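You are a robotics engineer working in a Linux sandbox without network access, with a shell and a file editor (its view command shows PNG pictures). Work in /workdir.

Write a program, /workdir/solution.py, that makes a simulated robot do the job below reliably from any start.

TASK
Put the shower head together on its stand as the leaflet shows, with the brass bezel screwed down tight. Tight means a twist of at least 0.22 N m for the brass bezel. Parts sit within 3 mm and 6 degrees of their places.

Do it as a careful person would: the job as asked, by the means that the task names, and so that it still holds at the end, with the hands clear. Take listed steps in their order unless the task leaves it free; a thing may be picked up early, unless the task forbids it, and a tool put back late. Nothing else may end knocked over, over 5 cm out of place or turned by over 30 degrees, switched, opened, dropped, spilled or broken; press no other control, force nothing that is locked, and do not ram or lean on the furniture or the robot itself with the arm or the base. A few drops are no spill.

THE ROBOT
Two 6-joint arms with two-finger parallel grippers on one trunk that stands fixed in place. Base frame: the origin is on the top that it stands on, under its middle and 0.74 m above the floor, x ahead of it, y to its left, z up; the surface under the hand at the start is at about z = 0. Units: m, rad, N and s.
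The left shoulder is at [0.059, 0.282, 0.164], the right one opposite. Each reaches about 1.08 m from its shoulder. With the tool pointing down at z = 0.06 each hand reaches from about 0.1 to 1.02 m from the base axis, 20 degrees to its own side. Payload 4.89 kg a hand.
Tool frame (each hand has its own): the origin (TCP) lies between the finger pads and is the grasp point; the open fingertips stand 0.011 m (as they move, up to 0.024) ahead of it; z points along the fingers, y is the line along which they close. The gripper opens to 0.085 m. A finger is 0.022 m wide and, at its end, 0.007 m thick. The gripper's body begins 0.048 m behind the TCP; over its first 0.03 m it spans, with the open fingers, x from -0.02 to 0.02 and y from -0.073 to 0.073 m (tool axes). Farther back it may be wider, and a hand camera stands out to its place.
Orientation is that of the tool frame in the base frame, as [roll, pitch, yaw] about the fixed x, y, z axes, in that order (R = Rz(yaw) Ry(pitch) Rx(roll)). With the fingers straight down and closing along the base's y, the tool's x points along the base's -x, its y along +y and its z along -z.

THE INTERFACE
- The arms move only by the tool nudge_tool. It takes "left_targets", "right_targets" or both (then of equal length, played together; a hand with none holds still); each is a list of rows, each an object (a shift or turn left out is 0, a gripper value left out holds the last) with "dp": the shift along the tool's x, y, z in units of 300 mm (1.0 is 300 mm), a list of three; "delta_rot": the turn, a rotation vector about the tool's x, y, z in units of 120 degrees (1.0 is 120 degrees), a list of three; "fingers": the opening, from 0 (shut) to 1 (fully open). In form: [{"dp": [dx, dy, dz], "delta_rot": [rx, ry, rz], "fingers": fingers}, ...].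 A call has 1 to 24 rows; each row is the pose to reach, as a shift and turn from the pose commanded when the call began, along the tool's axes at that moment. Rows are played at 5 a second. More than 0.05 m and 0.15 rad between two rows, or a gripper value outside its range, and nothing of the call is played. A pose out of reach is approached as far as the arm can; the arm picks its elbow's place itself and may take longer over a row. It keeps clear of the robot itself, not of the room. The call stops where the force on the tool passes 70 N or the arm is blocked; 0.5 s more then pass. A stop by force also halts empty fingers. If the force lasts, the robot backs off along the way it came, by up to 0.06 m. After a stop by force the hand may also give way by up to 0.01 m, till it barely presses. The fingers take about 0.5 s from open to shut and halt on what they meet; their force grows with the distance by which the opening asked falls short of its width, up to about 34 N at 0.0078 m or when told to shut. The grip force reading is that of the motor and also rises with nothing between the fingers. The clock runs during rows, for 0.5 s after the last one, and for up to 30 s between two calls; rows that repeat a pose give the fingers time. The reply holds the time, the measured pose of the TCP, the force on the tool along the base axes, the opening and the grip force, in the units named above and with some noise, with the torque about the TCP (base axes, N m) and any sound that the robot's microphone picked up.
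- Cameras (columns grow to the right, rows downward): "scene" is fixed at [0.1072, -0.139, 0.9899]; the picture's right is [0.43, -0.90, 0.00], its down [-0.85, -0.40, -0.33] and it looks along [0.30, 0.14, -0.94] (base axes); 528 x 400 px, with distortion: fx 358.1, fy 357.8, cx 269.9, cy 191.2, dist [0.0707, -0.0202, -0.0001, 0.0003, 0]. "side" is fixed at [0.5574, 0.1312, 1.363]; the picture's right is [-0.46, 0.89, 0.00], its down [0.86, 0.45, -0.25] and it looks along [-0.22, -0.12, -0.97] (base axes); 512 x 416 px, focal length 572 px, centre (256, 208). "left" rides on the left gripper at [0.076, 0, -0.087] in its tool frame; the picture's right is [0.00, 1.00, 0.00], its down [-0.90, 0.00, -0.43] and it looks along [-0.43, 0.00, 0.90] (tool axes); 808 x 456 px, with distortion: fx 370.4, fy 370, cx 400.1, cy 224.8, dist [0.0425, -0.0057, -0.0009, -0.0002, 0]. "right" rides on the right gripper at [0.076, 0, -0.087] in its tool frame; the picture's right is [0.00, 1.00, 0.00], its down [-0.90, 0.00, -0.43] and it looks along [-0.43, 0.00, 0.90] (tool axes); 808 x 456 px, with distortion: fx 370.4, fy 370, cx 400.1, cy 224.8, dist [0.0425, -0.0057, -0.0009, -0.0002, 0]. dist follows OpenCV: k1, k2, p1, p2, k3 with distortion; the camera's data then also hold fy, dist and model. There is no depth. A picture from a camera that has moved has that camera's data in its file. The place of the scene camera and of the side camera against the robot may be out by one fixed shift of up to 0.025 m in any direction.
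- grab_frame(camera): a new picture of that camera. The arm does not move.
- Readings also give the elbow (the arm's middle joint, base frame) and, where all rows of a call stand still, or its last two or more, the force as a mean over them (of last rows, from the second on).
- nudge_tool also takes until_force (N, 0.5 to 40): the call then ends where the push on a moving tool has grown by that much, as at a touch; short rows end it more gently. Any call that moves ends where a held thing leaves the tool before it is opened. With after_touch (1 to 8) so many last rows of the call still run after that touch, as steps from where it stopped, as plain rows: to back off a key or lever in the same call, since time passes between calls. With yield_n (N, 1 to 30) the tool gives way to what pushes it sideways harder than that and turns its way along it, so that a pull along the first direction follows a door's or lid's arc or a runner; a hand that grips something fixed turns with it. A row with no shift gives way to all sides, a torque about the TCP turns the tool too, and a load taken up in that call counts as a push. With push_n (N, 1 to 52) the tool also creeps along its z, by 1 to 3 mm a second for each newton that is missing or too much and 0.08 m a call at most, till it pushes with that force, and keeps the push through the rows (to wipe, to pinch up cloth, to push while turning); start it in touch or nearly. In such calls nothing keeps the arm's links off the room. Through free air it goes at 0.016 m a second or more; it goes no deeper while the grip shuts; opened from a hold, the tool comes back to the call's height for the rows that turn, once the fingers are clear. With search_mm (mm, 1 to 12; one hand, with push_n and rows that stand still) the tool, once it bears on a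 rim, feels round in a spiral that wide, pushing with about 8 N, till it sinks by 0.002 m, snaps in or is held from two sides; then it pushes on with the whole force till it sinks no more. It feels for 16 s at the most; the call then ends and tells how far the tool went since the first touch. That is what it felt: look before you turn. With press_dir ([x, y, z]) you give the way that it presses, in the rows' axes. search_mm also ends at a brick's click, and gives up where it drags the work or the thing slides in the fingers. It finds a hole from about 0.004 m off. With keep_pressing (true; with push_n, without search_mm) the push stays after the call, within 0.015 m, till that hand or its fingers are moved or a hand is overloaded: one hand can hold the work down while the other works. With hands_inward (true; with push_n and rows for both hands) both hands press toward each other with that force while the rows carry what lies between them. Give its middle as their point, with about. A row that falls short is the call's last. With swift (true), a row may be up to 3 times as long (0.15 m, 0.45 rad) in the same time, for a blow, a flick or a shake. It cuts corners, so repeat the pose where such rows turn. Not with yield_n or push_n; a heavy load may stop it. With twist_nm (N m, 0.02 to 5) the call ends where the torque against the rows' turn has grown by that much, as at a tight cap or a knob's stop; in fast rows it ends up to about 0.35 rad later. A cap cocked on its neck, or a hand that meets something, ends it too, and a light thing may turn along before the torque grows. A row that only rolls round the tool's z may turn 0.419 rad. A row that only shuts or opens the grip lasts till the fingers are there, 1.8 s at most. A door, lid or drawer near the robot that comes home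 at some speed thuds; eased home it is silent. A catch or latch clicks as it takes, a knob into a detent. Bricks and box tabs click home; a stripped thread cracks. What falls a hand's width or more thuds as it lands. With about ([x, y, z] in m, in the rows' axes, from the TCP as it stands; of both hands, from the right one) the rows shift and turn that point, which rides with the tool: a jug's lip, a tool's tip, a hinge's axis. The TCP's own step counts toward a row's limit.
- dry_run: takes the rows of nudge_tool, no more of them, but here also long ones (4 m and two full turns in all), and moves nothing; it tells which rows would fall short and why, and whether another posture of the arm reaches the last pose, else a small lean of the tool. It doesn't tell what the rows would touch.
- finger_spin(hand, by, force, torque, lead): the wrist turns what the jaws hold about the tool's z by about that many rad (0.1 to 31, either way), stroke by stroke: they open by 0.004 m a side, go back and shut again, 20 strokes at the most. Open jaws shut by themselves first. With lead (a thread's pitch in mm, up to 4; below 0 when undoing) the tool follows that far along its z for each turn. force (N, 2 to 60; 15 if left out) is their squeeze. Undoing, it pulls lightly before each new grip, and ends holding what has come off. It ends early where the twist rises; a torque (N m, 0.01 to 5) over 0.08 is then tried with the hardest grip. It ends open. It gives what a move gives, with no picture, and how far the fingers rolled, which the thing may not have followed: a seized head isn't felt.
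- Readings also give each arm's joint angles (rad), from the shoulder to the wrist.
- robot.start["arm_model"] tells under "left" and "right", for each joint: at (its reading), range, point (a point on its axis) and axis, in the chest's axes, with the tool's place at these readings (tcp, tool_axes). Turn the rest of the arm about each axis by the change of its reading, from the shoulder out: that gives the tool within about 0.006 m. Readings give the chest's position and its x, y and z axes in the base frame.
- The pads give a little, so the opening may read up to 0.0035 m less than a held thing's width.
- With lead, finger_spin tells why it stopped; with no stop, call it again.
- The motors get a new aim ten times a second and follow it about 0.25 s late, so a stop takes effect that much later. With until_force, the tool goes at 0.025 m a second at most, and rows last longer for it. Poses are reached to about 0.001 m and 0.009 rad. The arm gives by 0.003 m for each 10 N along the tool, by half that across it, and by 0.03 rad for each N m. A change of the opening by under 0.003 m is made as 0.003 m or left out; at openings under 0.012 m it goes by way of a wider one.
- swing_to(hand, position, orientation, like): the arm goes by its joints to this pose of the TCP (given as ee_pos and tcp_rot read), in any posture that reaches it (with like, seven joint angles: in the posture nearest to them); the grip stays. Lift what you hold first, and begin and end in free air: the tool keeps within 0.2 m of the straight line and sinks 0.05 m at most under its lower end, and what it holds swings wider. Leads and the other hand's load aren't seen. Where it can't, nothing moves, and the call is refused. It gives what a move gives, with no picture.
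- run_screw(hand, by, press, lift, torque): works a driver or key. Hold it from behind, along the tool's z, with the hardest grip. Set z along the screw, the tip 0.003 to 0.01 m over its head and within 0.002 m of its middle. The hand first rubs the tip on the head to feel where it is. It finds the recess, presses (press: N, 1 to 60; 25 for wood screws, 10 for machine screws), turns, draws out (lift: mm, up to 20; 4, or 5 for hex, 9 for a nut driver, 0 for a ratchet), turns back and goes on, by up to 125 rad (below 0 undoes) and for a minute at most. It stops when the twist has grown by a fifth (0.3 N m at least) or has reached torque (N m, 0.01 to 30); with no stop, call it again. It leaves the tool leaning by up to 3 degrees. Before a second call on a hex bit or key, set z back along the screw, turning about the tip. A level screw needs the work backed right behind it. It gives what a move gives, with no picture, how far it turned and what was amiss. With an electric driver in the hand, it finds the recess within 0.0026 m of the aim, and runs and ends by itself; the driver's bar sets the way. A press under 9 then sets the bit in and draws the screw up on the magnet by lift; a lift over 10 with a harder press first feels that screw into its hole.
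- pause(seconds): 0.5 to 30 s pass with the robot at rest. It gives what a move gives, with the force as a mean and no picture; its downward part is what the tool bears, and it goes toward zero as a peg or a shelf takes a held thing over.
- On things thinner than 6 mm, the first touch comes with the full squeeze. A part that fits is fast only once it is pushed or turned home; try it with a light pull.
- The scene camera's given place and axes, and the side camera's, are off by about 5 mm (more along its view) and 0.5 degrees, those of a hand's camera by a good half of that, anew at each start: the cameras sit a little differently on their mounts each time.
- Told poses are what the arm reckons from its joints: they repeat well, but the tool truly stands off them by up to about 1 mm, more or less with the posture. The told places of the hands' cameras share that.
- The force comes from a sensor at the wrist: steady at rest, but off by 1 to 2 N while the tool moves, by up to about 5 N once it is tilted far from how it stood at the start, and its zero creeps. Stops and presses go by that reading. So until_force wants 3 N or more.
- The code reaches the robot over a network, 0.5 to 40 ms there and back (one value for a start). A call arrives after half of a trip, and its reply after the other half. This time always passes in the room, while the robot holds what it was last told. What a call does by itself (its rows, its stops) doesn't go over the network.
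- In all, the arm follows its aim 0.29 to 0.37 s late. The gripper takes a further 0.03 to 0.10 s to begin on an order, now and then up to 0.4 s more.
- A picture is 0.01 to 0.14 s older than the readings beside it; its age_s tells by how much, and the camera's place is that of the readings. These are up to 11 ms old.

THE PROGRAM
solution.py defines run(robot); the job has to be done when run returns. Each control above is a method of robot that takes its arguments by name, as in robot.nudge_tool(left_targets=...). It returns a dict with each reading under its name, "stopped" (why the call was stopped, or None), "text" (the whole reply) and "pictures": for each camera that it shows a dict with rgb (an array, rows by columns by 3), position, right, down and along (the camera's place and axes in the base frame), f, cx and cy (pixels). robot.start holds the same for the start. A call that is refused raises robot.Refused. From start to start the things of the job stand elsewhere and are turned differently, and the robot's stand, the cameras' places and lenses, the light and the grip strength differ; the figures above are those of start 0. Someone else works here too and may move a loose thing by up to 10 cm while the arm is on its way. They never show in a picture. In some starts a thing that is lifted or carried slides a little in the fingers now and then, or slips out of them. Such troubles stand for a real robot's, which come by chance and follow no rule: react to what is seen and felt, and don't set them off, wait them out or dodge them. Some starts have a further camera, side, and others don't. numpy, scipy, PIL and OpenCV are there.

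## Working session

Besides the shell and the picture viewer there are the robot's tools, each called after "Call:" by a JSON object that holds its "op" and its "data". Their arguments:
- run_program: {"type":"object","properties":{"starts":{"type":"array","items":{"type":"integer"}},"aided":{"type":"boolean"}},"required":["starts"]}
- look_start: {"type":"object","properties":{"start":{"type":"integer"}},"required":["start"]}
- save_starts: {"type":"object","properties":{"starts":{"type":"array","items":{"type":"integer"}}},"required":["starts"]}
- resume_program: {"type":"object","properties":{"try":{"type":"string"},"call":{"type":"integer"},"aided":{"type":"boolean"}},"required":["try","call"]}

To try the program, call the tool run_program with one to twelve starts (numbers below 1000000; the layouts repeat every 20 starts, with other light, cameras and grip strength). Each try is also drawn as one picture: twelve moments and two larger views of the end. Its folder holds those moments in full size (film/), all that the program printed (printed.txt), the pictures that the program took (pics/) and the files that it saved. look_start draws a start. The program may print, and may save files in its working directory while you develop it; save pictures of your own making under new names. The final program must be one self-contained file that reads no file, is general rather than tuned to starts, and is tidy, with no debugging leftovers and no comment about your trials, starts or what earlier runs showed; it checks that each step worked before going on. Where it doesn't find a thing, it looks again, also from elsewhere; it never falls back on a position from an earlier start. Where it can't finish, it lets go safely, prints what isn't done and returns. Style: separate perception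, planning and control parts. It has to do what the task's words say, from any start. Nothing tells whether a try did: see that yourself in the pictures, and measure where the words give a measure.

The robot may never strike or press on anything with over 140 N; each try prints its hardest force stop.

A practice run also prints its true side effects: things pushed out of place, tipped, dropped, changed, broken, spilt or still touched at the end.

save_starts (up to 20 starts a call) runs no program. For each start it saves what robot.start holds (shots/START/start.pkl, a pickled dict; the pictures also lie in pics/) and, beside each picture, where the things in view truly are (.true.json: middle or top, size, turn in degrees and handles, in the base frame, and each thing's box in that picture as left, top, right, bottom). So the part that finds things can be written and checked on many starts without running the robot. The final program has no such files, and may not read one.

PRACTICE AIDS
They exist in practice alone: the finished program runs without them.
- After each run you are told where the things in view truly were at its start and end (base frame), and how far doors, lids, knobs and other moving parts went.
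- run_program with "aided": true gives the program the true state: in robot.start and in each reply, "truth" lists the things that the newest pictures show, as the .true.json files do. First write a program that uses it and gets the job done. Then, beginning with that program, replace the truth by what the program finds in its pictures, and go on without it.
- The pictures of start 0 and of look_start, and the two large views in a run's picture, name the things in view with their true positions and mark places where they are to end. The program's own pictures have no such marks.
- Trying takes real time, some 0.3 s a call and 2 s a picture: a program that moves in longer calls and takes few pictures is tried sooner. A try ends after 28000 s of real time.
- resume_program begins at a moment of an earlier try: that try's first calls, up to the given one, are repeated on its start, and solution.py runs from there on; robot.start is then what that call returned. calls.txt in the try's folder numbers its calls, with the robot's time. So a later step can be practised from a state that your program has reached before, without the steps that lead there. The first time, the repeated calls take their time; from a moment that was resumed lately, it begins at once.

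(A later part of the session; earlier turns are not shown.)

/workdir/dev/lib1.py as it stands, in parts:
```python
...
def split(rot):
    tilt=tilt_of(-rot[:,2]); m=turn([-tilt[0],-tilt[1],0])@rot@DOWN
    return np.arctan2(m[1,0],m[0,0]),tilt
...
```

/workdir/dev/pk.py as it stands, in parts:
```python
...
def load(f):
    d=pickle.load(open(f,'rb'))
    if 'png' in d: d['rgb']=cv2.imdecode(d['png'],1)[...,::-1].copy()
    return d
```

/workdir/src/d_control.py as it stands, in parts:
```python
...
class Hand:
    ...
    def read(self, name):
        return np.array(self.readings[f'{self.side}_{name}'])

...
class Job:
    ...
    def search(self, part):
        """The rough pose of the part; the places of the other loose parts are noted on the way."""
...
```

```bash
cd /workdir && ls shots | tr '\n' ' '; python3 - <<'P'
import json,glob,re
Y={}
for s in range(20):
    for f in glob.glob(f'shots/{s}/**/*.true.json',recursive=True):
        d=json.load(open(f)); d=d if isinstance(d,list) else d.get('things',d)
        if s==0 and not Y: print(d)
        for t in d:
            if isinstance(t,dict): Y.setdefault(s,{})[t['name']]=(t.get('centre'),t.get('yaw'))
for s in Y: print(s,{k[:8]:v[1] for k,v in Y[s].items()})
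P
grep -H 'EVT begin' runs/053*/printed.txt runs/062*/printed.txt | sed -e 's/.size.: \[[^]]*\], //' | cut -c1-200
```

```text
0 1 10 11 12 13 14 15 16 17 18 19 2 3 4 5 6 7 8 9 [{'name': 'filter screen', 'centre': [0.386, 0.235, 0.019], 'size': [0.044, 0.044, 0.017], 'yaw': 125.0, 'tilt': 0, 'foot_top_z': [0.01, 0.027], 'box': [327, 293, 346, 312]}, {'name': 'swirl insert', 'centre': [0.469, 0.013, 0.018], 'size': [0.044, 0.044, 0.016], 'yaw': -111.0, 'tilt': 0, 'foot_top_z': [0.01, 0.026], 'box': [227, 280, 245, 299]}, {'name': 'nozzle plate', 'centre': [0.386, 0.151, 0.018], 'size': [0.051, 0.051, 0.015], 'yaw': 136.0, 'tilt': 0, 'foot_top_z': [0.01, 0.025], 'box': [294, 274, 316, 296]}, {'name': 'sealing ring', 'centre': [0.315, -0.24, 0.021], 'size': [0.059, 0.059, 0.004], 'yaw': -90.0, 'tilt': 0, 'foot_top_z': [0.019, 0.023], 'box': [162, 174, 186, 197]}, {'name': 'brass bezel', 'centre': [0.459, -0.13, 0.018], 'size': [0.06, 0.06, 0.015], 'yaw': -89.0, 'tilt': 0, 'foot_top_z': [0.01, 0.025], 'box': [172, 245, 197, 271]}, {'name': 'shower head leaflet', 'centre': [0.657, -0.076, 0.133], 'size': [0.42, 0.193, 0.265], 'yaw': -95.0, 'tilt': 0, 'foot_top_z': [0.0, 0.265], 'box': [34, 262, 263, 416]}]
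0 {'filter s': 125.0, 'swirl in': -111.0, 'nozzle p': 136.0, 'sealing ': -90.0, 'brass be': -89.0, 'shower h': -95.0}
1 {'filter s': 153.0, 'swirl in': 103.0, 'nozzle p': -142.0, 'sealing ': -90.0, 'brass be': 136.0, 'shower h': -90.0}
2 {'filter s': -88.0, 'swirl in': 45.0, 'nozzle p': 51.0, 'sealing ': -90.0, 'brass be': -90.0, 'shower h': -90.0}
3 {'filter s': 45.0, 'swirl in': 161.0, 'nozzle p': -61.0, 'sealing ': -90.0, 'brass be': 155.0, 'shower h': -89.0}
4 {'filter s': 76.0, 'swirl in': 43.0, 'nozzle p': -21.0, 'sealing ': -90.0, 'brass be': 122.0, 'shower h': -90.0}
5 {'filter s': -32.0, 'swirl in': -18.0, 'nozzle p': 171.0, 'sealing ': -90.0, 'brass be': 99.0, 'shower h': -92.0}
6 {'filter s': 143.0, 'swirl in': -170.0, 'nozzle p': -118.0, 'sealing ': -90.0, 'brass be': 165.0, 'shower h': -90.0}
7 {'filter s': -77.0, 'swirl in': 27.0, 'nozzle p': 150.0, 'sealing ': -90.0, 'brass be': -97.0, 'shower h': -90.0}
8 {'filter s': 34.0, 'swirl in': 154.0, 'nozzle p': -178.0, 'sealing ': -90.0, 'brass be': 14.0, 'shower h': -90.0}
9 {'filter s': -16.0, 'swirl in': 53.0, 'nozzle p': -137.0, 'sealing ': -90.0, 'brass be': 179.0, 'shower h': -90.0}
10 {'filter s': 100.0, 'swirl in': -96.0, 'nozzle p': -64.0, 'sealing ': -90.0, 'brass be': -14.0, 'shower h': -90.0}
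11 {'filter s': 146.0, 'swirl in': 18.0, 'nozzle p': -168.0, 'sealing ': -90.0, 'brass be': -90.0, 'shower h': -90.0}
12 {'filter s': 78.0, 'swirl in': 63.0, 'nozzle p': 29.0, 'sealing ': -90.0, 'brass be': -74.0, 'shower h': -90.0}
13 {'filter s': -179.0, 'swirl in': -76.0, 'nozzle p': 27.0, 'sealing ': -90.0, 'brass be': -19.0, 'shower h': -90.0}
14 {'filter s': -3.0, 'swirl in': 138.0, 'nozzle p': -63.0, 'sealing ': -90.0, 'brass be': 132.0, 'shower h': -91.0}
15 {'filter s': -141.0, 'swirl in': 3.0, 'nozzle p': 156.0, 'sealing ': -90.0, 'brass be': 79.0, 'shower h': -90.0}
16 {'filter s': -73.0, 'swirl in': -73.0, 'nozzle p': -11.0, 'sealing ': -90.0, 'brass be': -48.0, 'shower h': -90.0}
17 {'filter s': 115.0, 'swirl in': 131.0, 'nozzle p': 178.0, 'sealing ': -90.0, 'brass be': 176.0, 'shower h': -90.0}
18 {'filter s': -168.0, 'swirl in': 59.0, 'nozzle p': 69.0, 'sealing ': -90.0, 'brass be': 74.0, 'shower h': -90.0}
19 {'filter s': -38.0, 'swirl in': -142.0, 'nozzle p': -105.0, 'sealing ': -90.0, 'brass be': -164.0, 'shower h': -89.0}
runs/053_start120/printed.txt:EVT begin {'name': 'sealing ring', 'centre': [0.335, -0.035, 0.104], 'yaw': -100.0, 'tilt': 0, 'foot_top_z': [0.102, 0.106]} real 487
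runs/053_start121/printed.txt:EVT begin {'name': 'sealing ring', 'centre': [0.334, 0.015, 0.104], 'yaw': -98.0, 'tilt': 0, 'foot_top_z': [0.102, 0.106]} real 466
runs/053_start122/printed.txt:EVT begin {'name': 'sealing ring', 'centre': [0.335, -0.036, 0.104], 'yaw': -96.0, 'tilt': 0, 'foot_top_z': [0.102, 0.106]} real 481
runs/053_start123/printed.txt:EVT begin {'name': 'sealing ring', 'centre': [0.285, 0.014, 0.104], 'yaw': -89.0, 'tilt': 0, 'foot_top_z': [0.102, 0.106]} real 505
runs/053_start124/printed.txt:EVT begin {'name': 'sealing ring', 'centre': [0.339, -0.001, 0.1], 'yaw': -87.0, 'tilt': 11, 'foot_top_z': [0.092, 0.107]} real 518
runs/053_start125/printed.txt:EVT begin {'name': 'sealing ring', 'centre': [0.339, -0.032, 0.077], 'yaw': -76.0, 'tilt': 47, 'foot_top_z': [0.051, 0.102]} real 495
runs/053_start126/printed.txt:EVT begin {'name': 'sealing ring', 'centre': [0.335, 0.015, 0.104], 'yaw': -90.0, 'tilt': 0, 'foot_top_z': [0.102, 0.106]} real 564
runs/053_start127/printed.txt:EVT begin {'name': 'sealing ring', 'centre': [0.335, 0.015, 0.104], 'yaw': -94.0, 'tilt': 0, 'foot_top_z': [0.102, 0.106]} real 515
runs/053_start128/printed.txt:EVT begin {'name': 'sealing ring', 'centre': [0.336, -0.036, 0.104], 'yaw': -92.0, 'tilt': 0, 'foot_top_z': [0.102, 0.106]} real 790
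runs/053_start129/printed.txt:EVT begin {'name': 'sealing ring', 'centre': [0.335, -0.085, 0.104], 'yaw': -90.0, 'tilt': 0, 'foot_top_z': [0.102, 0.106]} real 491
runs/053_start130/printed.txt:EVT begin {'name': 'sealing ring', 'centre': [0.285, 0.064, 0.104], 'yaw': -91.0, 'tilt': 0, 'foot_top_z': [0.102, 0.106]} real 492
runs/053_start131/printed.txt:EVT begin {'name': 'sealing ring', 'centre': [0.234, -0.085, 0.104], 'yaw': -90.0, 'tilt': 0, 'foot_top_z': [0.102, 0.106]} real 571
runs/062_start132/printed.txt:EVT begin {'name': 'sealing ring', 'centre': [0.236, -0.085, 0.104], 'yaw': -88.0, 'tilt': 0, 'foot_top_z': [0.102, 0.106]} -79.0 real 438
runs/062_start133/printed.txt:EVT begin {'name': 'sealing ring', 'centre': [0.235, -0.086, 0.104], 'yaw': -89.0, 'tilt': 0, 'foot_top_z': [0.102, 0.106]} -23.0 real 482
runs/062_start134/printed.txt:EVT begin {'name': 'sealing ring', 'centre': [0.335, 0.066, 0.104], 'yaw': -97.0, 'tilt': 0, 'foot_top_z': [0.102, 0.106]} 123.0 real 484
runs/062_start135/printed.txt:EVT begin {'name': 'sealing ring', 'centre': [0.285, 0.066, 0.104], 'yaw': -89.0, 'tilt': 0, 'foot_top_z': [0.102, 0.106]} 74.0 real 406
runs/062_start136/printed.txt:EVT begin {'name': 'sealing ring', 'centre': [0.335, 0.016, 0.104], 'yaw': -90.0, 'tilt': 0, 'foot_top_z': [0.102, 0.106]} -53.0 real 487
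runs/062_start138/printed.txt:EVT begin {'name': 'sealing ring', 'centre': [0.336, 0.064, 0.104], 'yaw': -89.0, 'tilt': 0, 'foot_top_z': [0.102, 0.106]} 71.0 real 435
runs/062_start139/printed.txt:EVT begin {'name': 'sealing ring', 'centre': [0.286, -0.035, 0.104], 'yaw': -90.0, 'tilt': 0, 'foot_top_z': [0.102, 0.106]} 164.0 real 588
runs/062_start140/printed.txt:EVT begin {'name': 'sealing ring', 'centre': [0.335, -0.035, 0.104], 'yaw': -95.0, 'tilt': 0, 'foot_top_z': [0.102, 0.106]} -91.0 real 401
runs/062_start141/printed.txt:EVT begin {'name': 'sealing ring', 'centre': [0.335, 0.016, 0.104], 'yaw': -91.0, 'tilt': 0, 'foot_top_z': [0.102, 0.106]} 131.0 real 516
runs/062_start142/printed.txt:EVT begin {'name': 'sealing ring', 'centre': [0.335, -0.036, 0.104], 'yaw': -93.0, 'tilt': 0, 'foot_top_z': [0.102, 0.106]} -94.0 real 434
runs/062_start143/printed.txt:EVT begin {'name': 'sealing ring', 'centre': [0.285, 0.014, 0.104], 'yaw': -91.0, 'tilt': 0, 'foot_top_z': [0.102, 0.106]} 150.0 real 425
```

```bash
cd /workdir && for r in 019 020 022 023 024 025 026; do d=$(ls -d runs/${r}_* | head -1); echo "== $d"; grep -n finger_spin $d/solution.py | cut -c1-200; grep -v '^$' $d/printed.txt | tail -14 | cut -c1-330; done
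```

```text
== runs/019_start8
77:        A.last=robot.finger_spin(hand='right',by=6.28,lead=1.5,torque=0.3); print(A.last.keys()); note(A); A.show('spin'); look(A,f'spin{k}'); st(A,'spun',N); print([ (t['name'],t['yaw']) for t in 
   NOTE ['fingers rolled: 6.283', 'strokes: 4']
spin t 224.2 p [ 0.3345 -0.0351  0.1319] rpy [-3.135  0.     3.14 ] F [ 0.  -0.2  0.2] T [ 0.05 -0.01  0.  ] open 0.0733 gf 0.1 stop None
spun p [ 0.3345 -0.0351  0.1319] F [ 0.  -0.2  0.2] open 0.0733 0.1 [('nozzle', [0.336, -0.035, 0.119], 0, [0.111, 0.126]), ('sealin', [0.334, -0.036, 0.104], 0, [0.102, 0.106]), ('brass ', [0.335, -0.035, 0.117], 0, [0.11, 0.125]), ('shower', [0.335, -0.035, 0.062], 0, [0.01, 0.114])] 
[('nozzle plate', 179.0), ('sealing ring', -90.0), ('brass bezel', 11.0), ('shower head shell', -90.0), ('shower head board', -90.0), ('shower head leaflet', -90.0)]
dict_keys(['stopped', 'text', 'clock', 'left_ee_pos', 'left_tcp_rot', 'left_wrist_force', 'left_mean force', 'left_wrist_torque', 'left_opening', 'left_gripper_force', 'left_joint angles', 'left_elbow', 'right_ee_pos', 'right_tcp_rot', 'right_wrist_force', 'right_mean force', 'right_wrist_torque', 'right_opening', 'right_gripper
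   NOTE ['fingers rolled: 6.283', 'strokes: 4']
spin t 252.7 p [ 0.3346 -0.0349  0.13  ] rpy [-3.117  0.004 -3.142] F [-0.4  0.1  0.6] T [-0.01 -0.07  0.  ] open 0.0733 gf 0.1 stop None
spun p [ 0.3346 -0.0349  0.13  ] F [-0.4  0.1  0.6] open 0.0733 0.1 [('nozzle', [0.336, -0.035, 0.119], 0, [0.111, 0.126]), ('sealin', [0.334, -0.036, 0.104], 0, [0.102, 0.106]), ('brass ', [0.335, -0.035, 0.115], 0, [0.108, 0.123]), ('shower', [0.335, -0.035, 0.062], 0, [0.01, 0.114])] 
[('nozzle plate', 179.0), ('sealing ring', -90.0), ('brass bezel', 11.0), ('shower head shell', -90.0), ('shower head board', -90.0), ('shower head leaflet', -90.0)]
dict_keys(['stopped', 'text', 'clock', 'left_ee_pos', 'left_tcp_rot', 'left_wrist_force', 'left_mean force', 'left_wrist_torque', 'left_opening', 'left_gripper_force', 'left_joint angles', 'left_elbow', 'right_ee_pos', 'right_tcp_rot', 'right_wrist_force', 'right_mean force', 'right_wrist_torque', 'right_opening', 'right_gripper
   NOTE ['fingers rolled: 6.283', 'strokes: 4']
spin t 282.7 p [ 0.3347 -0.035   0.1277] rpy [-3.115  0.    -3.129] F [ 0.2 -0.3  0.6] T [0.05 0.02 0.  ] open 0.0733 gf 0.1 stop None
spun p [ 0.3347 -0.035   0.1277] F [ 0.2 -0.3  0.6] open 0.0733 0.1 [('nozzle', [0.336, -0.035, 0.119], 0, [0.111, 0.126]), ('sealin', [0.334, -0.036, 0.104], 0, [0.102, 0.106]), ('brass ', [0.335, -0.035, 0.113], 0, [0.106, 0.121]), ('shower', [0.335, -0.035, 0.062], 0, [0.01, 0.114])] 
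[('nozzle plate', 179.0), ('sealing ring', -90.0), ('brass bezel', 12.0), ('shower head shell', -90.0), ('shower head board', -90.0), ('shower head leaflet', -90.0)]
== runs/020_start8
73:        A.last=robot.finger_spin(hand='right',by=6.28,lead=2,torque=tq); print('torque',tq); note(A); A.show('spin'); look(A,f'spin{k}'); print([ (t['name'][:6],t['yaw'],t['centre']) for t in A.las
spin t 323.0 p [ 0.3313 -0.0429  0.1302] rpy [-3.141 -0.002  0.843] F [-0.1  0.1  0.4] T [ 0.   -0.02  0.  ] open 0.0736 gf 0.0 stop the twist at the wrist rose to the torque asked for
[('nozzle', -173.0, [0.335, -0.039, 0.119]), ('sealin', -93.0, [0.328, -0.031, 0.106]), ('brass ', 19.0, [0.335, -0.039, 0.114]), ('shower', -98.0, [0.335, -0.039, 0.062]), ('shower', -90.0, [0.37, -0.035, 0.011]), ('shower', -90.0, [0.636, 0.001, 0.133])]
torque 0.8
   NOTE ['fingers rolled: 6.283', 'strokes: 4']
spin t 364.2 p [ 0.334  -0.0401  0.1334] rpy [ 3.14   0.005 -2.232] F [ 0.1 -0.2  0.5] T [0.06 0.   0.01] open 0.074 gf 0.1 stop None
[('nozzle', -175.0, [0.335, -0.04, 0.119]), ('sealin', -94.0, [0.327, -0.031, 0.105]), ('brass ', 20.0, [0.334, -0.04, 0.114]), ('shower', -100.0, [0.335, -0.04, 0.062]), ('shower', -90.0, [0.37, -0.035, 0.011]), ('shower', -90.0, [0.636, 0.001, 0.133])]
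torque 1.2
   NOTE ['fingers rolled: 6.283', 'strokes: 6']
spin t 405.9 p [ 0.3336 -0.0413  0.1345] rpy [ 3.126  0.007 -2.262] F [0.5 0.1 0.7] T [0.01 0.07 0.  ] open 0.0736 gf 0.1 stop None
[('nozzle', -176.0, [0.335, -0.04, 0.119]), ('sealin', -96.0, [0.328, -0.031, 0.105]), ('brass ', 19.0, [0.335, -0.04, 0.114]), ('shower', -102.0, [0.335, -0.04, 0.062]), ('shower', -90.0, [0.37, -0.035, 0.011]), ('shower', -90.0, [0.636, 0.001, 0.133])]
torque 2.0
   NOTE ['fingers rolled: 0.681', 'strokes: 1', 'stopped: the grip shut on nothing']
spin t 423.3 p [ 0.3339 -0.0411  0.1452] rpy [ 3.126  0.016 -2.086] F [0.5 0.6 0.4] T [-0.02  0.01  0.  ] open 0.0411 gf 30.6 stop the grip shut on nothing
[('nozzle', -175.0, [0.334, -0.04, 0.119]), ('sealin', -96.0, [0.328, -0.031, 0.106]), ('brass ', 20.0, [0.334, -0.041, 0.114]), ('shower', -102.0, [0.335, -0.04, 0.062]), ('shower', -90.0, [0.37, -0.035, 0.011]), ('shower', -90.0, [0.636, 0.001, 0.133])]
== runs/022_start8
82:        A.last=robot.finger_spin(hand='right',by=6.28,lead=2,torque=0.3); rep('spin')
grip t 317.1 yaw 172.4 [ 0.3343 -0.0355  0.1281] F [0.6 1.1 1.1] T [-0.45  0.1  -0.06] 0.0585 [(179.0, [0.335, -0.035, 0.118]), (-90.0, [0.334, -0.036, 0.104]), (3.0, [0.335, -0.035, 0.113]), (-90.0, [0.335, -0.035, 0.062])] 
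twist t 318.2 yaw 172.0 [ 0.3342 -0.0355  0.1281] F [-1.1 -0.7  2.7] T [-0.23  0.11 -0.29] 0.0585 [(179.0, [0.335, -0.035, 0.118]), (-90.0, [0.334, -0.036, 0.104]), (3.0, [0.335, -0.035, 0.113]), (-90.0, [0.335, -0.035, 0.062])] stopped in row 3 (right hand): the torque grew by the amount asked; the commanded pose is now the mea
   NOTE ['stopped in row 3 (right hand): the torque grew by the amount asked; the commanded pose is now the measured one']
open t 319.2 yaw 172.5 [ 0.3342 -0.0355  0.128 ] F [ 0.2 -0.3  0.5] T [ 0.06  0.01 -0.02] 0.07 [(179.0, [0.335, -0.035, 0.118]), (-90.0, [0.334, -0.036, 0.104]), (3.0, [0.335, -0.035, 0.113]), (-90.0, [0.335, -0.035, 0.062])] 
grip t 320.9 yaw 172.4 [ 0.3341 -0.0356  0.1281] F [0.7 0.5 0.3] T [ 0.31 -0.14  0.24] 0.0585 [(179.0, [0.335, -0.035, 0.118]), (-90.0, [0.334, -0.036, 0.104]), (3.0, [0.335, -0.035, 0.113]), (-90.0, [0.335, -0.035, 0.062])] 
twist t 322.0 yaw 172.0 [ 0.3339 -0.0354  0.1282] F [-0.1  0.1  0.3] T [ 0.45 -0.17  0.  ] 0.0585 [(179.0, [0.335, -0.035, 0.118]), (-90.0, [0.334, -0.036, 0.104]), (3.0, [0.335, -0.035, 0.113]), (-90.0, [0.335, -0.035, 0.062])] stopped in row 3 (right hand): the torque grew by the amount asked; the commanded pose is now the mea
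   NOTE ['stopped in row 3 (right hand): the torque grew by the amount asked; the commanded pose is now the measured one']
open t 323.0 yaw 172.5 [ 0.3339 -0.0354  0.1281] F [-0.3  0.1  0. ] T [ 0.02 -0.06 -0.01] 0.07 [(179.0, [0.335, -0.035, 0.118]), (-90.0, [0.334, -0.036, 0.104]), (3.0, [0.335, -0.035, 0.113]), (-90.0, [0.335, -0.035, 0.062])] 
spin t 334.9 yaw 172.2 [ 0.3337 -0.0355  0.1281] F [-0.1  0.2  0.8] T [-0.01 -0.02 -0.02] 0.0733 [(179.0, [0.335, -0.035, 0.118]), (-90.0, [0.334, -0.036, 0.104]), (3.0, [0.334, -0.035, 0.113]), (-90.0, [0.334, -0.035, 0.062])] the twist at the wrist rose to the torque asked for
   NOTE ['fingers rolled: 0.0', 'strokes: 2', 'stopped: the twist at the wrist rose to the torque asked for']
spin t 346.8 yaw 171.9 [ 0.3334 -0.0356  0.1279] F [-0.4 -0.1  0.6] T [ 0.05 -0.08 -0.01] 0.0733 [(179.0, [0.335, -0.035, 0.118]), (-90.0, [0.334, -0.036, 0.104]), (3.0, [0.334, -0.036, 0.113]), (-90.0, [0.334, -0.036, 0.062])] the twist at the wrist rose to the torque asked for
   NOTE ['fingers rolled: 0.0', 'strokes: 2', 'stopped: the twist at the wrist rose to the torque asked for']
spin t 358.3 yaw 171.9 [ 0.3333 -0.0357  0.1277] F [0.  0.1 0.6] T [ 0.   -0.02 -0.01] 0.0733 [(179.0, [0.335, -0.036, 0.118]), (-90.0, [0.334, -0.037, 0.104]), (3.0, [0.334, -0.036, 0.113]), (-90.0, [0.334, -0.036, 0.062])] the twist at the wrist rose to the torque asked for
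   NOTE ['fingers rolled: 0.0', 'strokes: 2', 'stopped: the twist at the wrist rose to the torque asked for']
== runs/023_start8
81:    A.last=robot.finger_spin(hand='right',by=3,lead=2); rep('spin')
82:    A.last=robot.finger_spin(hand='right',by=3,lead=2); rep('spin')
z 0.127 w 0.0 yaw -179.7 [ 0.3348 -0.0351  0.1272] F [ 1.2 -4.4  1.7] T [ 0.55 -0.06 -0.06] 0.0585 30.1 [(12.0, [0.335, -0.035, 0.113])] 
    std [0.4034 0.0711 0.0869] mean [ 0.2133 -0.0967 -0.015 ]
z 0.133 w 0.0575 yaw 179.7 [ 0.3337 -0.0355  0.1338] F [ 0.  -1.   1.7] T [-0.03  0.01 -0.02] 0.0585 1.2 [(12.0, [0.335, -0.035, 0.113])] 
    std [0.0197 0.0304 0.009 ] mean [-0.0467  0.005  -0.0083]
z 0.133 w 0.056 yaw 179.8 [ 0.335  -0.0353  0.1333] F [ 1.7 -2.9  1. ] T [-0.01 -0.07  0.01] 0.0585 18.1 [(12.0, [0.335, -0.035, 0.113])] 
    std [0.0452 0.035  0.0134] mean [ 0.0283 -0.0867  0.0283]
z 0.133 w 0.054 yaw -179.9 [ 0.3346 -0.0352  0.1329] F [0.5 0.4 1.3] T [ 0.22 -0.07  0.09] 0.0585 18.3 [(12.0, [0.335, -0.035, 0.113])] 
    std [0.1617 0.0528 0.0923] mean [ 0.1167 -0.015  -0.0017]
z 0.133 w 0.0 yaw 179.7 [ 0.335  -0.0352  0.1339] F [-2.  -2.6  1.3] T [-0.17  0.13 -0.01] 0.0585 31.0 [(11.0, [0.334, -0.035, 0.113])] 
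    std [0.1256 0.0324 0.0285] mean [-0.2417  0.1083  0.0117]
spin yaw 168.5 [ 0.3343 -0.0353  0.1289] F [ 0.3 -0.1  0.7] T [0.04 0.01 0.  ] 0.0736 0.1 [(3.0, [0.334, -0.035, 0.113])] it turns too hard, or the strokes slip, at about 1.03 N m
   NOTE ['fingers rolled: 0.209', 'strokes: 3', 'stopped: it turns too hard, or the strokes slip, at about 1.03 N m']
spin yaw 146.9 [ 0.3341 -0.0354  0.1288] F [-0.1 -0.5  0.8] T [ 0.09 -0.04 -0.02] 0.074 0.2 [(6.0, [0.334, -0.035, 0.113])] it turns too hard, or the strokes slip, at about 0.89 N m
   NOTE ['fingers rolled: 0.401', 'strokes: 3', 'stopped: it turns too hard, or the strokes slip, at about 0.89 N m']
== runs/024_start8
77:    A.last=robot.finger_spin(hand='right',by=12,lead=2,torque=0.07,force=10); rep('spin')
7 t 315.1 real 241 yaw 168.1 [ 0.3346 -0.0351  0.1318] F [-0.2 -0.8  0.4] T [0.22 0.   0.01] 0.0597 17.3 [(-90.0, [0.334, -0.036, 0.104]), (-15.0, [0.335, -0.035, 0.115])] 
      [ 0.03 -0.03 -0.01  0.01] 0.0
8 t 318.5 real 259 yaw 166.6 [ 0.3346 -0.0351  0.1319] F [-0.5 -0.5  0.2] T [-0.11  0.07 -0.04] 0.0597 17.4 [(-90.0, [0.334, -0.036, 0.104]), (-16.0, [0.335, -0.035, 0.115])] 
      [ 0.03  0.    0.03 -0.04] 0.004999999999999999
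9 t 322.0 real 278 yaw 165.1 [ 0.3346 -0.0351  0.132 ] F [0.4 0.  0.5] T [ 0.19 -0.03  0.04] 0.0597 17.3 [(-90.0, [0.334, -0.036, 0.104]), (-18.0, [0.335, -0.035, 0.115])] 
      [0.02 0.02 0.01 0.04] 0.0225
10 t 325.4 real 296 yaw 163.5 [ 0.3346 -0.0351  0.1321] F [ 0.4 -0.8  0.5] T [0.26 0.04 0.03] 0.0597 17.4 [(-90.0, [0.334, -0.036, 0.104]), (-19.0, [0.335, -0.035, 0.115])] 
      [ 0.   -0.04 -0.02  0.03] -0.0075
11 t 328.9 real 316 yaw 162.0 [ 0.3346 -0.0351  0.1322] F [0.3 0.4 0.6] T [-0.19  0.07 -0.01] 0.0597 17.7 [(-90.0, [0.334, -0.036, 0.104]), (-21.0, [0.335, -0.035, 0.115])] 
      [ 0.03  0.04 -0.02 -0.01] 0.01
12 t 332.4 real 334 yaw 160.5 [ 0.3346 -0.0348  0.1322] F [-0.9 -2.  -0.2] T [-0.05  0.04  0.04] 0.0597 17.7 [(-90.0, [0.334, -0.036, 0.104]), (-23.0, [0.335, -0.035, 0.115])] 
      [ 0.02 -0.01 -0.04  0.04] 0.0025000000000000005
13 t 335.8 real 352 yaw 158.9 [ 0.3346 -0.0348  0.1323] F [0.2 0.1 0.8] T [-0.16  0.07 -0.02] 0.0597 17.4 [(-90.0, [0.334, -0.036, 0.104]), (-24.0, [0.335, -0.035, 0.115])] 
      [ 0.05  0.   -0.04 -0.02] -0.0024999999999999996
== runs/025_start8
back t 213.8 real 42 q7 -2.608 [ 0.3345 -0.0351  0.1287] [ 3.14  -0.002  0.131] F [ 0.  -0.9  0.4] T [ 0.16  0.   -0.01] 0.0689 0.1 [(-90.0, [0.335, -0.036, 0.104]), (-62.0, [0.335, -0.035, 0.117]), (-90.0, [0.335, -0.035, 0.062])] 
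stroke 12.95 t 218.7 real 61 q7 2.806 [ 0.3347 -0.0352  0.1271] [-3.14   0.005  0.998] F [ 0.  -1.1  3.6] T [ 0.11  0.14 -0.01] 0.0597 17.7 [(-90.0, [0.335, -0.036, 0.104]), (-12.0, [0.335, -0.035, 0.115]), (-90.0, [0.335, -0.035, 0.062])] 
back t 223.2 real 64 q7 -2.604 [ 0.3343 -0.0353  0.1261] [-3.141  0.     0.126] F [ 0.1 -0.4  0.4] T [0.07 0.01 0.  ] 0.0692 0.1 [(-90.0, [0.335, -0.036, 0.104]), (-12.0, [0.335, -0.035, 0.115]), (-90.0, [0.335, -0.035, 0.062])] 
stroke 18.35 t 228.0 real 84 q7 2.8 [ 0.3345 -0.0354  0.1247] [-3.14   0.002  1.005] F [ 1.2 -1.   0.8] T [ 0.05 -0.14 -0.01] 0.0597 18.3 [(-90.0, [0.335, -0.036, 0.104]), (39.0, [0.335, -0.035, 0.113]), (-90.0, [0.335, -0.035, 0.062])] 
back t 232.5 real 89 q7 -2.602 [ 0.3345 -0.0351  0.1243] [3.138 0.    0.125] F [-0.2  0.1  0.6] T [ 0.01 -0.02  0.01] 0.0692 0.1 [(-90.0, [0.335, -0.036, 0.104]), (39.0, [0.335, -0.035, 0.113]), (-90.0, [0.335, -0.035, 0.062])] 
stroke 18.50 t 234.7 real 98 q7 -2.449 [ 0.3345 -0.0351  0.1244] [ 3.138 -0.002 -0.026] F [ 0.2 -0.4  2.4] T [ 0.05 -0.01  0.04] 0.0588 17.7 [(-90.0, [0.335, -0.036, 0.104]), (30.0, [0.335, -0.035, 0.113]), (-90.0, [0.335, -0.035, 0.062])] 
slow t 238.1 real 113 q7 -2.059 [ 0.3347 -0.0351  0.1242] [ 3.136 -0.004 -0.415] F [ 0.  -0.6  3.4] T [-0.07  0.14 -0.25] 0.0585 17.1 [(-90.0, [0.335, -0.036, 0.104]), (10.0, [0.335, -0.035, 0.113]), (-90.0, [0.335, -0.035, 0.062])] stopped in row 15 (right hand): the torque grew by the amount asked; t
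   NOTE ['stopped in row 15 (right hand): the torque grew by the amount asked; the commanded pose is now the measured one']
0 t 239.0 real 117 q7 -2.058 [ 0.3347 -0.0351  0.1242] [ 3.136 -0.004 -0.417] F [0.2 0.1 2.7] T [-0.29  0.2   0.1 ] 0.0585 16.9 [(-90.0, [0.335, -0.036, 0.104]), (10.0, [0.335, -0.035, 0.113]), (-90.0, [0.335, -0.035, 0.062])] 
1 t 239.8 real 121 q7 -2.039 [ 0.3348 -0.0352  0.1242] [ 3.136 -0.003 -0.436] F [ 0.2 -0.3  1.5] T [-0.16  0.08  0.25] 0.0585 17.4 [(-90.0, [0.334, -0.036, 0.104]), (9.0, [0.335, -0.035, 0.113]), (-90.0, [0.335, -0.035, 0.062])] 
2 t 240.7 real 125 q7 -2.021 [ 0.3348 -0.0352  0.1242] [ 3.136 -0.004 -0.454] F [1.3 0.9 1. ] T [-0.14 -0.02  0.38] 0.0585 17.0 [(-90.0, [0.334, -0.036, 0.104]), (8.0, [0.335, -0.035, 0.113]), (-90.0, [0.335, -0.035, 0.062])] 
3 t 241.6 real 129 q7 -2.0 [ 0.3348 -0.0351  0.1239] [ 3.137 -0.004 -0.474] F [ 0.7 -0.4  0.5] T [ 0.25 -0.12  0.46] 0.0585 17.0 [(-90.0, [0.334, -0.036, 0.104]), (7.0, [0.335, -0.035, 0.113]), (-90.0, [0.335, -0.035, 0.062])] 
4 t 242.4 real 133 q7 -1.981 [ 0.3347 -0.0351  0.1239] [ 3.136 -0.004 -0.496] F [ 0.2 -0.4  0.1] T [0.04 0.03 0.56] 0.0585 17.2 [(-90.0, [0.334, -0.036, 0.104]), (6.0, [0.335, -0.035, 0.113]), (-90.0, [0.335, -0.035, 0.062])] 
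open t 243.5 real 134 q7 -1.963 [ 0.3347 -0.0351  0.1239] [ 3.136 -0.003 -0.513] F [ 0.2 -0.3  0.1] T [0.05 0.02 0.  ] 0.07 0.1 [(-90.0, [0.334, -0.036, 0.104]), (6.0, [0.335, -0.035, 0.113]), (-90.0, [0.335, -0.035, 0.062])] 
== runs/026_start11
left filter [ 0.121 -0.03   0.   ] ++++++x
left swirl  [ 0.356 -0.22   0.   ] ++++++x
left nozzle [0.289 0.121 0.   ] +++++++
left brass  [ 0.34 -0.3   0.  ] xxxxxxx
left ring 1 [ 0.215 -0.29   0.   ] xxxxxxx
left ring -1 [ 0.215 -0.29   0.   ] xxxxxxx
right stand [ 0.235 -0.085  0.   ] x++++++++++
right filter [ 0.121 -0.03   0.   ] x++++++
right swirl  [ 0.356 -0.22   0.   ] +++++++
right nozzle [0.289 0.121 0.   ] x++++++
right brass  [ 0.34 -0.3   0.  ] +++++++
right ring 1 [ 0.215 -0.29   0.   ] b+++bbb
right ring -1 [ 0.215 -0.29   0.   ] xbxbb++
dry time 19.413148880004883
```

```bash
cd /workdir && for r in runs/053_start124 runs/053_start125 runs/053_start126; do echo == $r; grep -E 'screw_down|tighten' $r/printed.txt | tail -12 | cut -c1-170; done; grep -l 'squeezed out' runs/*/printed.txt
```

```text
== runs/053_start124
== runs/053_start125
== runs/053_start126
runs/060_start243/printed.txt
runs/060_start249/printed.txt
runs/077_start252/printed.txt
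```

```bash
cd /workdir && for r in runs/060_start243 runs/060_start249 runs/060_start244; do echo == $r; grep -E 'screw_down|tighten' $r/printed.txt | tail -16 | cut -c1-190; done; for r in runs/050*; do echo $r $(grep -c 'in its place' $r/printed.txt) $(grep -E 'screw_down|tighten' $r/printed.txt | tail -3 | head -1| cut -c1-190); done
```

```text
== runs/060_start243
    337.9 r roll<screw_down<fit n=4  p=[285.2  15.1 130.4] yaw=-54 F=[-0.4 -0.7  3.9] Tz=0.06 w=59.2 
    339.2 r roll<screw_down<fit n=4  p=[285.2  15.1 130.4] yaw=-61 F=[-0.1  0.5  1.8] Tz=0.06 w=59.2 
    340.7 r roll<screw_down<fit n=4  p=[285.2  15.1 130.3] yaw=-67 F=[ 0.1 -0.1  2.3] Tz=0.25 w=59.2 
    341.7 r roll<screw_down<fit n=2  p=[285.3  14.9 130. ] yaw=-71 F=[ 0.  -0.7  2.4] Tz=0.31 w=59.6 
    342.7 r roll<screw_down<fit n=2  p=[285.2  15.  129.9] yaw=-73 F=[ 0.3 -0.1 -0.1] Tz=0.28 w=59.6 
    343.7 r roll<screw_down<fit n=2  p=[285.2  15.  129.9] yaw=-76 F=[ 0.1 -0.2  0. ] Tz=0.21 w=59.6 
    344.7 r roll<screw_down<fit n=2  p=[285.2  15.1 129.9] yaw=-80 F=[ 0.3 -0.2 -0.1] Tz=0.09 w=59.2 
    346.1 r roll<screw_down<fit n=4  p=[285.2  14.4 130.2] yaw=-87 F=[ 0.7 -3.3  0.3] Tz=0.05 w=58.4 
    348.1 r roll<screw_down<fit n=4  p=[285.1  14.6 129.8] yaw=-93 F=[ 0.  -0.5  0.4] Tz=0.36 w=59.2 
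    349.1 r roll<screw_down<fit n=2  p=[285.1  14.7 129.7] yaw=-96 F=[ 0.3 -0.3 -0.6] Tz=0.31 w=59.6 
    350.1 r roll<screw_down<fit n=2  p=[285.1  14.8 129.7] yaw=-99 F=[ 0.1 -0.2 -0.3] Tz=0.25 w=59.6 
    351.1 r roll<screw_down<fit n=2  p=[285.1  14.8 129.7] yaw=-102 F=[ 0.  -0.1  0. ] Tz=0.19 w=59.2 
    352.1 r roll<screw_down<fit n=2  p=[285.2  14.9 129.7] yaw=-106 F=[ 0.2 -0.4 -0.1] Tz=0.09 w=58.8 
    354.1 r roll<screw_down<fit n=4  p=[285.4  15.2 129.7] yaw=-112 F=[ 0.3 -0.3 -0.3] Tz=0.44 w=58.8 
    355.1 r grip<screw_down<fit n=1  p=[285.4  15.2 129.7] yaw=-113 F=[-0.3  0.  -0.7] Tz=0.02 w=69.6 
    356.5 r feel<shift<screw_down n=4  p=[285.3  14.6 164.9] yaw=-113 F=[-0.2 -0.3 -1. ] Tz=0.01 w=69.6 
== runs/060_start249
    338.9 r roll<regrip_bezel<screw_down n=13  p=[335.  -83.8 131.9] yaw=166 F=[ 0.4 -0.2 -0.4] Tz=0.01 w=69.2 
    344.7 r grip<regrip_bezel<screw_down n=1  p=[334.9 -84.9 133.4] yaw=167 F=[-0.3 -4.   1. ] Tz=0.00 w=58.9 
    348.4 r roll<screw_down<fit n=13 {'push_n': 4, 'twist_nm': 0.3} p=[335.  -84.9 131.4] yaw=-128 F=[-1.1 -4.2  4.3] Tz=0.04 w=58.4 
    349.9 r grip<regrip_bezel<screw_down n=1  p=[335.  -84.9 131.3] yaw=-128 F=[ 0.7 -0.1  0.1] Tz=0.01 w=69.2 
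    353.2 r roll<regrip_bezel<screw_down n=13  p=[335.  -84.5 130.1] yaw=166 F=[0.2 0.2 0.4] Tz=0.01 w=69.2 
    358.9 r grip<regrip_bezel<screw_down n=1  p=[335.9 -85.1 132. ] yaw=166 F=[-1.7 -4.4  0.9] Tz=-0.03 w=58.9 
    361.2 r roll<screw_down<fit n=7 {'push_n': 4, 'twist_nm': 0.3} p=[334.7 -85.2 130.7] yaw=4 F=[-4.7 -1.2  3.8] Tz=0.05 w=58.4 
    362.7 r roll<screw_down<fit n=4  p=[334.7 -85.1 130.6] yaw=-3 F=[-4.7 -2.   3.2] Tz=0.05 w=58.4 
    364.2 r roll<screw_down<fit n=4  p=[334.8 -85.  130.5] yaw=-11 F=[-4.6 -3.7  3.4] Tz=0.05 w=58.4 
    365.7 r roll<screw_down<fit n=4  p=[334.8 -85.  130.5] yaw=-18 F=[-4.9 -3.5  4.6] Tz=0.04 w=58.4 
    367.2 r roll<screw_down<fit n=4  p=[334.9 -84.9 130.4] yaw=-24 F=[-4.3 -2.4  0.4] Tz=0.04 w=58.4 
    368.7 r roll<screw_down<fit n=4  p=[334.9 -84.9 130.4] yaw=-31 F=[-3.3 -2.8  1.3] Tz=0.05 w=58.4 
    370.8 r roll<screw_down<fit n=4  p=[334.9 -85.6 130.1] yaw=-38 F=[-3.7 -7.4  2. ] Tz=0.49 w=58.9 
    371.9 r roll<screw_down<fit n=2  p=[334.9 -85.7 130. ] yaw=-41 F=[-2.9 -5.9  1.2] Tz=0.42 w=59.1 
    373.4 r grip<screw_down<fit n=1  p=[334.9 -85.7 129.9] yaw=-40 F=[-0.4  0.6 -0.1] Tz=-0.01 w=68.8 
    374.9 r feel<shift<screw_down n=4  p=[335.2 -84.4 165.3] yaw=-42 F=[-1.1 -0.2 -0.3] Tz=-0.01 w=68.8 
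== runs/060_start244
    390.9 r grip<regrip_bezel<screw_down n=1  p=[335.2  14.7 133.1] yaw=167 F=[-0.2  0.1  0.2] Tz=0.00 w=58.9 
    394.5 r roll<screw_down<fit n=13 {'push_n': 4, 'twist_nm': 0.3} p=[335.2  14.7 130.8] yaw=-128 F=[-0.9  0.5  3.4] Tz=0.05 w=58.9 
    395.6 r grip<regrip_bezel<screw_down n=1  p=[335.1  14.7 129.6] yaw=-128 F=[0.  0.9 1.1] Tz=0.01 w=69.1 
    398.8 r roll<regrip_bezel<screw_down n=13  p=[335.1  14.8 130. ] yaw=166 F=[-0.4  1.4 -0.5] Tz=0.02 w=69.1 
    404.9 r grip<regrip_bezel<screw_down n=1  p=[334.7  14.9 132.3] yaw=166 F=[-0.4 -0.2  0.2] Tz=-0.03 w=58.9 
    407.3 r roll<screw_down<fit n=8 {'push_n': 4, 'twist_nm': 0.3} p=[335.3  14.7 131. ] yaw=-6 F=[1.8 1.1 4.2] Tz=0.05 w=58.9 
    408.8 r roll<screw_down<fit n=4  p=[335.2  14.7 131. ] yaw=-12 F=[1.8 2.7 1.7] Tz=0.06 w=58.9 
    410.2 r roll<screw_down<fit n=4  p=[335.2  14.7 130.9] yaw=-20 F=[2.4 1.7 2.2] Tz=0.06 w=58.9 
    411.6 r roll<screw_down<fit n=4  p=[335.2  14.7 130.9] yaw=-27 F=[-0.6  0.6  3.4] Tz=0.05 w=58.9 
    413.1 r roll<screw_down<fit n=4  p=[335.2  14.7 130.8] yaw=-34 F=[-0.2  0.7  3.2] Tz=0.04 w=58.9 
    414.5 r roll<screw_down<fit n=4  p=[335.2  14.6 130.7] yaw=-40 F=[-1.1  0.1  4.3] Tz=0.07 w=58.9 
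    416.0 r roll<screw_down<fit n=4  p=[335.1  14.7 130.5] yaw=-47 F=[-0.8  0.3  4.8] Tz=0.27 w=58.3 
    417.0 r roll<screw_down<fit n=2  p=[335.1  14.8 130.5] yaw=-50 F=[-0.3 -0.2  3.9] Tz=0.48 w=58.3 
    418.1 r roll<screw_down<fit n=2  p=[334.9  14.9 130.4] yaw=-53 F=[-0.3  0.6  3.6] Tz=0.48 w=58.9 
    419.1 r grip<screw_down<fit n=1  p=[335.4  13.9 129.9] yaw=-54 F=[-0.2  0.6  0.7] Tz=0.01 w=69.7 
    420.6 r feel<shift<screw_down n=4  p=[334.8  14.  164.6] yaw=-54 F=[-0.3  0.7 -0.6] Tz=0.00 w=69.7 
runs/050_start212 5 353.2 r roll<tighten<screw_down n=1 p=[234.8 -84.7 130.5] yaw=-43 F=[ 0. -1.2 3.2] Tz=0.41 w=58.4
runs/050_start213 5 412.5 r roll<tighten<screw_down n=1 p=[235.1 -85. 129.3] yaw=-36 F=[ 0.8 -1.9 1.4] Tz=0.68 w=58.4
runs/050_start214 5 489.5 r roll<tighten<screw_down n=1 p=[335.5 64.7 131. ] yaw=160 F=[0.2 0.4 0.9] Tz=0.36 w=58.5
runs/050_start215 5 326.9 r roll<tighten<screw_down n=1 p=[284.7 64.3 130.6] yaw=139 F=[-0.2 -0.5 0.2] Tz=0.45 w=58.3
runs/050_start216 5 445.0 r roll<tighten<screw_down n=1 p=[334.7 15.1 130.5] yaw=163 F=[ 0.4 -0.5 0.2] Tz=0.44 w=58.4
runs/050_start217 5 379.5 r roll<tighten<screw_down n=1 p=[335.3 -34.7 129.3] yaw=-42 F=[-1.5 -0.6 2.9] Tz=0.50 w=58.4
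runs/050_start218 5 489.0 r roll<tighten<screw_down n=1 p=[334.6 65.1 131.2] yaw=154 F=[0.7 1. 1.2] Tz=0.43 w=58.5
runs/050_start219 5 321.1 r roll<tighten<screw_down n=1 p=[284.9 -34.4 130.1] yaw=-66 F=[0.5 0.4 0.1] Tz=0.47 w=58.4
runs/050_start226 5 331.0 r roll<tighten<screw_down n=1 p=[335.6 14.7 129.7] yaw=-74 F=[-0.5 0.1 0.1] Tz=0.40 w=58.3
runs/050_start230 5 459.0 r roll<tighten<screw_down n=1 p=[284. 65. 130.5] yaw=151 F=[1.4 0.6 0. ] Tz=0.55 w=58.5
```

```bash
cd /workdir && cat > dev/t20.py <<'P'
import glob,re,numpy as np
for r in sorted(glob.glob('runs/04[3-9]*')+glob.glob('runs/05[0-2]*')+glob.glob('runs/06[01]*')):
    L=[l for l in open(r+'/printed.txt') if re.search(r'roll<(screw_down|tighten)',l) and 'push_n' not in l]
    if not L: continue
    V=[]
    for l in L:
        f=re.search(r'F=\[([^\]]*)\] Tz=(\S+) w=(\S+)',l); p=re.search(r'p=\[([^\]]*)\]',l)
        V.append([*map(float,f.group(1).split()),float(f.group(2)),float(f.group(3)),*map(float,p.group(1).split())])
    V=np.array(V); k=np.flatnonzero(V[:,3]>0.15)
    if not len(k): print(r,'no seat'); continue
    S=V[max(k[0]-1,0):k[-1]+1]
    txt=open(r+'/printed.txt').read()
    print(r[5:],'n=%d'%(len(S)-1),'lat',np.hypot(S[:,0],S[:,1]).round(1),'Fz %.1f'%S[:,2].mean(),'z %.1f'%S[:,7].mean(),'T',S[1:,3], 'EVENT' if 'squeezed' in txt else '')
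P
python3 dev/t20.py | cut -c1-200
```

```text
044_start173 n=7 lat [0.4 0.6 0.3 0.4 0.1 0.4 0.7 1.1] Fz 0.3 z 130.4 T [0.31 0.26 0.2  0.08 0.06 0.28 0.48] 
044_start174 n=1 lat [0.8 1.3] Fz 1.1 z 130.3 T [0.48] 
044_start175 n=6 lat [0.9 1.9 1.5 1.  1.3 0.6 0.7] Fz 0.2 z 130.6 T [ 0.17  0.25  0.35  0.3  -0.41  0.49] 
044_start178 n=1 lat [1.  0.6] Fz -0.1 z 130.7 T [0.49] 
044_start179 n=1 lat [0.7 0.4] Fz -0.8 z 129.6 T [0.59] 
046_start180 n=1 lat [0.7 0.5] Fz 1.3 z 129.8 T [0.46] 
046_start181 n=1 lat [1.9 0.8] Fz 1.2 z 129.8 T [0.49] 
046_start182 n=1 lat [0.5 1.8] Fz 0.8 z 129.4 T [0.49] 
046_start183 n=2 lat [3.9 0.7 0.9] Fz 2.3 z 130.6 T [-0.25  0.38] 
046_start184 n=1 lat [0.8 0.1] Fz 0.2 z 130.8 T [0.39] 
046_start185 n=1 lat [0.3 0.7] Fz 0.5 z 131.0 T [0.47] 
046_start186 n=1 lat [2.2 0.8] Fz 0.8 z 130.4 T [0.38] 
046_start187 n=1 lat [1.  0.7] Fz 0.1 z 130.1 T [0.42] 
046_start188 n=2 lat [0.5 2.2 1.6] Fz 1.7 z 129.8 T [0.32 0.45] 
046_start189 n=1 lat [0.2 1.7] Fz 1.5 z 130.0 T [0.57] 
046_start190 n=2 lat [3.5 2.1 1.2] Fz 1.4 z 129.8 T [0.35 0.52] 
046_start191 n=1 lat [2.5 0.9] Fz 3.2 z 129.8 T [0.45] 
047_start200 n=3 lat [2.8 0.7 0.9 0.6] Fz 0.5 z 129.8 T [0.17 0.29 0.46] 
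047_start201 n=2 lat [0.6 0.6 0.7] Fz 1.6 z 129.9 T [-0.39  0.47] 
047_start202 n=1 lat [0.8 1.2] Fz 0.6 z 130.6 T [0.54] 
047_start203 n=2 lat [7.7 1.1 1.3] Fz 2.0 z 130.5 T [-0.31  0.41] 
047_start204 n=1 lat [0.9 0.7] Fz 0.8 z 130.5 T [0.43] 
047_start205 n=2 lat [4.3 1.5 0.5] Fz -0.1 z 129.5 T [-0.38  0.64] 
047_start206 n=1 lat [1.6 0.6] Fz 0.1 z 130.6 T [0.36] 
047_start207 n=1 lat [0.5 0.3] Fz -1.1 z 130.2 T [0.51] 
047_start208 n=1 lat [0.6 2.1] Fz 0.7 z 130.6 T [0.4] 
047_start209 n=1 lat [1.9 1.2] Fz 0.7 z 131.7 T [0.55] 
047_start210 n=5 lat [0.6 0.6 0.9 1.4 0.7 0.4] Fz 0.5 z 130.9 T [0.25 0.17 0.14 0.15 0.51] 
047_start211 n=1 lat [0.8 2.4] Fz 0.6 z 130.8 T [0.44] 
050_start212 n=1 lat [3.1 1.2] Fz 3.2 z 130.5 T [0.41] 
050_start213 n=2 lat [1.5 1.4 2.1] Fz 2.1 z 129.4 T [-0.28  0.68] 
050_start214 n=1 lat [0.8 0.4] Fz 0.8 z 131.1 T [0.36] 
050_start215 n=4 lat [1.2 0.3 1.2 1.1 0.5] Fz 0.4 z 130.6 T [0.25 0.16 0.11 0.45] 
050_start216 n=1 lat [1.4 0.6] Fz 0.1 z 130.5 T [0.44] 
050_start217 n=1 lat [1.3 1.6] Fz 2.8 z 129.3 T [0.5] 
050_start218 n=2 lat [3.2 1.2 1.2] Fz 2.7 z 130.9 T [-0.38  0.43] 
050_start219 n=4 lat [0.2 1.2 0.9 0.9 0.6] Fz 0.2 z 130.0 T [0.34 0.19 0.17 0.47] 
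050_start226 n=6 lat [0.9 0.9 0.4 0.2 0.4 0.6 0.5] Fz 0.1 z 129.6 T [0.34 0.29 0.22 0.14 0.09 0.4 ] 
050_start230 n=5 lat [0.3 0.5 0.7 0.7 1.3 1.5] Fz 0.1 z 130.4 T [0.28 0.15 0.13 0.27 0.55] 
060_start240 n=3 lat [3.8 1.5 1.7 0.3] Fz 3.7 z 130.5 T [0.2  0.46 0.53] 
060_start241 n=3 lat [3.6 2.2 0.6 0.6] Fz 0.4 z 130.7 T [0.24 0.47 0.39] 
060_start242 n=4 lat [4.4 5.2 5.  3.2 3.9] Fz 0.1 z 130.6 T [0.2  0.32 0.42 0.47] 
060_start243 n=12 lat [0.5 0.1 0.7 0.3 0.2 0.4 3.4 0.5 0.4 0.2 0.1 0.4 0.4] Fz 0.4 z 129.9 T [0.25 0.31 0.28 0.21 0.09 0.05 0.36 0.31 0.25 0.19 0.09 0.44] EVENT
060_start244 n=3 lat [1.1 0.9 0.4 0.7] Fz 4.2 z 130.5 T [0.27 0.48 0.48] 
060_start245 n=3 lat [3.4 3.8 3.4 1.1] Fz 2.0 z 130.3 T [0.21 0.37 0.42] 
060_start246 n=4 lat [0.8 1.5 0.3 0.5 0.1] Fz 2.2 z 130.8 T [0.16 0.27 0.68 0.51] 
060_start247 n=2 lat [4.3 2.9 0.3] Fz 2.5 z 130.9 T [0.46 0.48] 
060_start248 n=2 lat [4.6 4.2 1.2] Fz 2.9 z 130.7 T [0.35 0.4 ] 
060_start249 n=2 lat [4.3 8.3 6.6] Fz 1.5 z 130.2 T [0.49 0.42] EVENT
060_start250 n=4 lat [1.6 0.2 2.1 4.3 3.9] Fz 2.0 z 130.3 T [0.18 0.32 0.52 0.48] 
060_start251 n=3 lat [4.  8.  4.7 3.5] Fz 2.3 z 130.5 T [0.19 0.36 0.46] 
```

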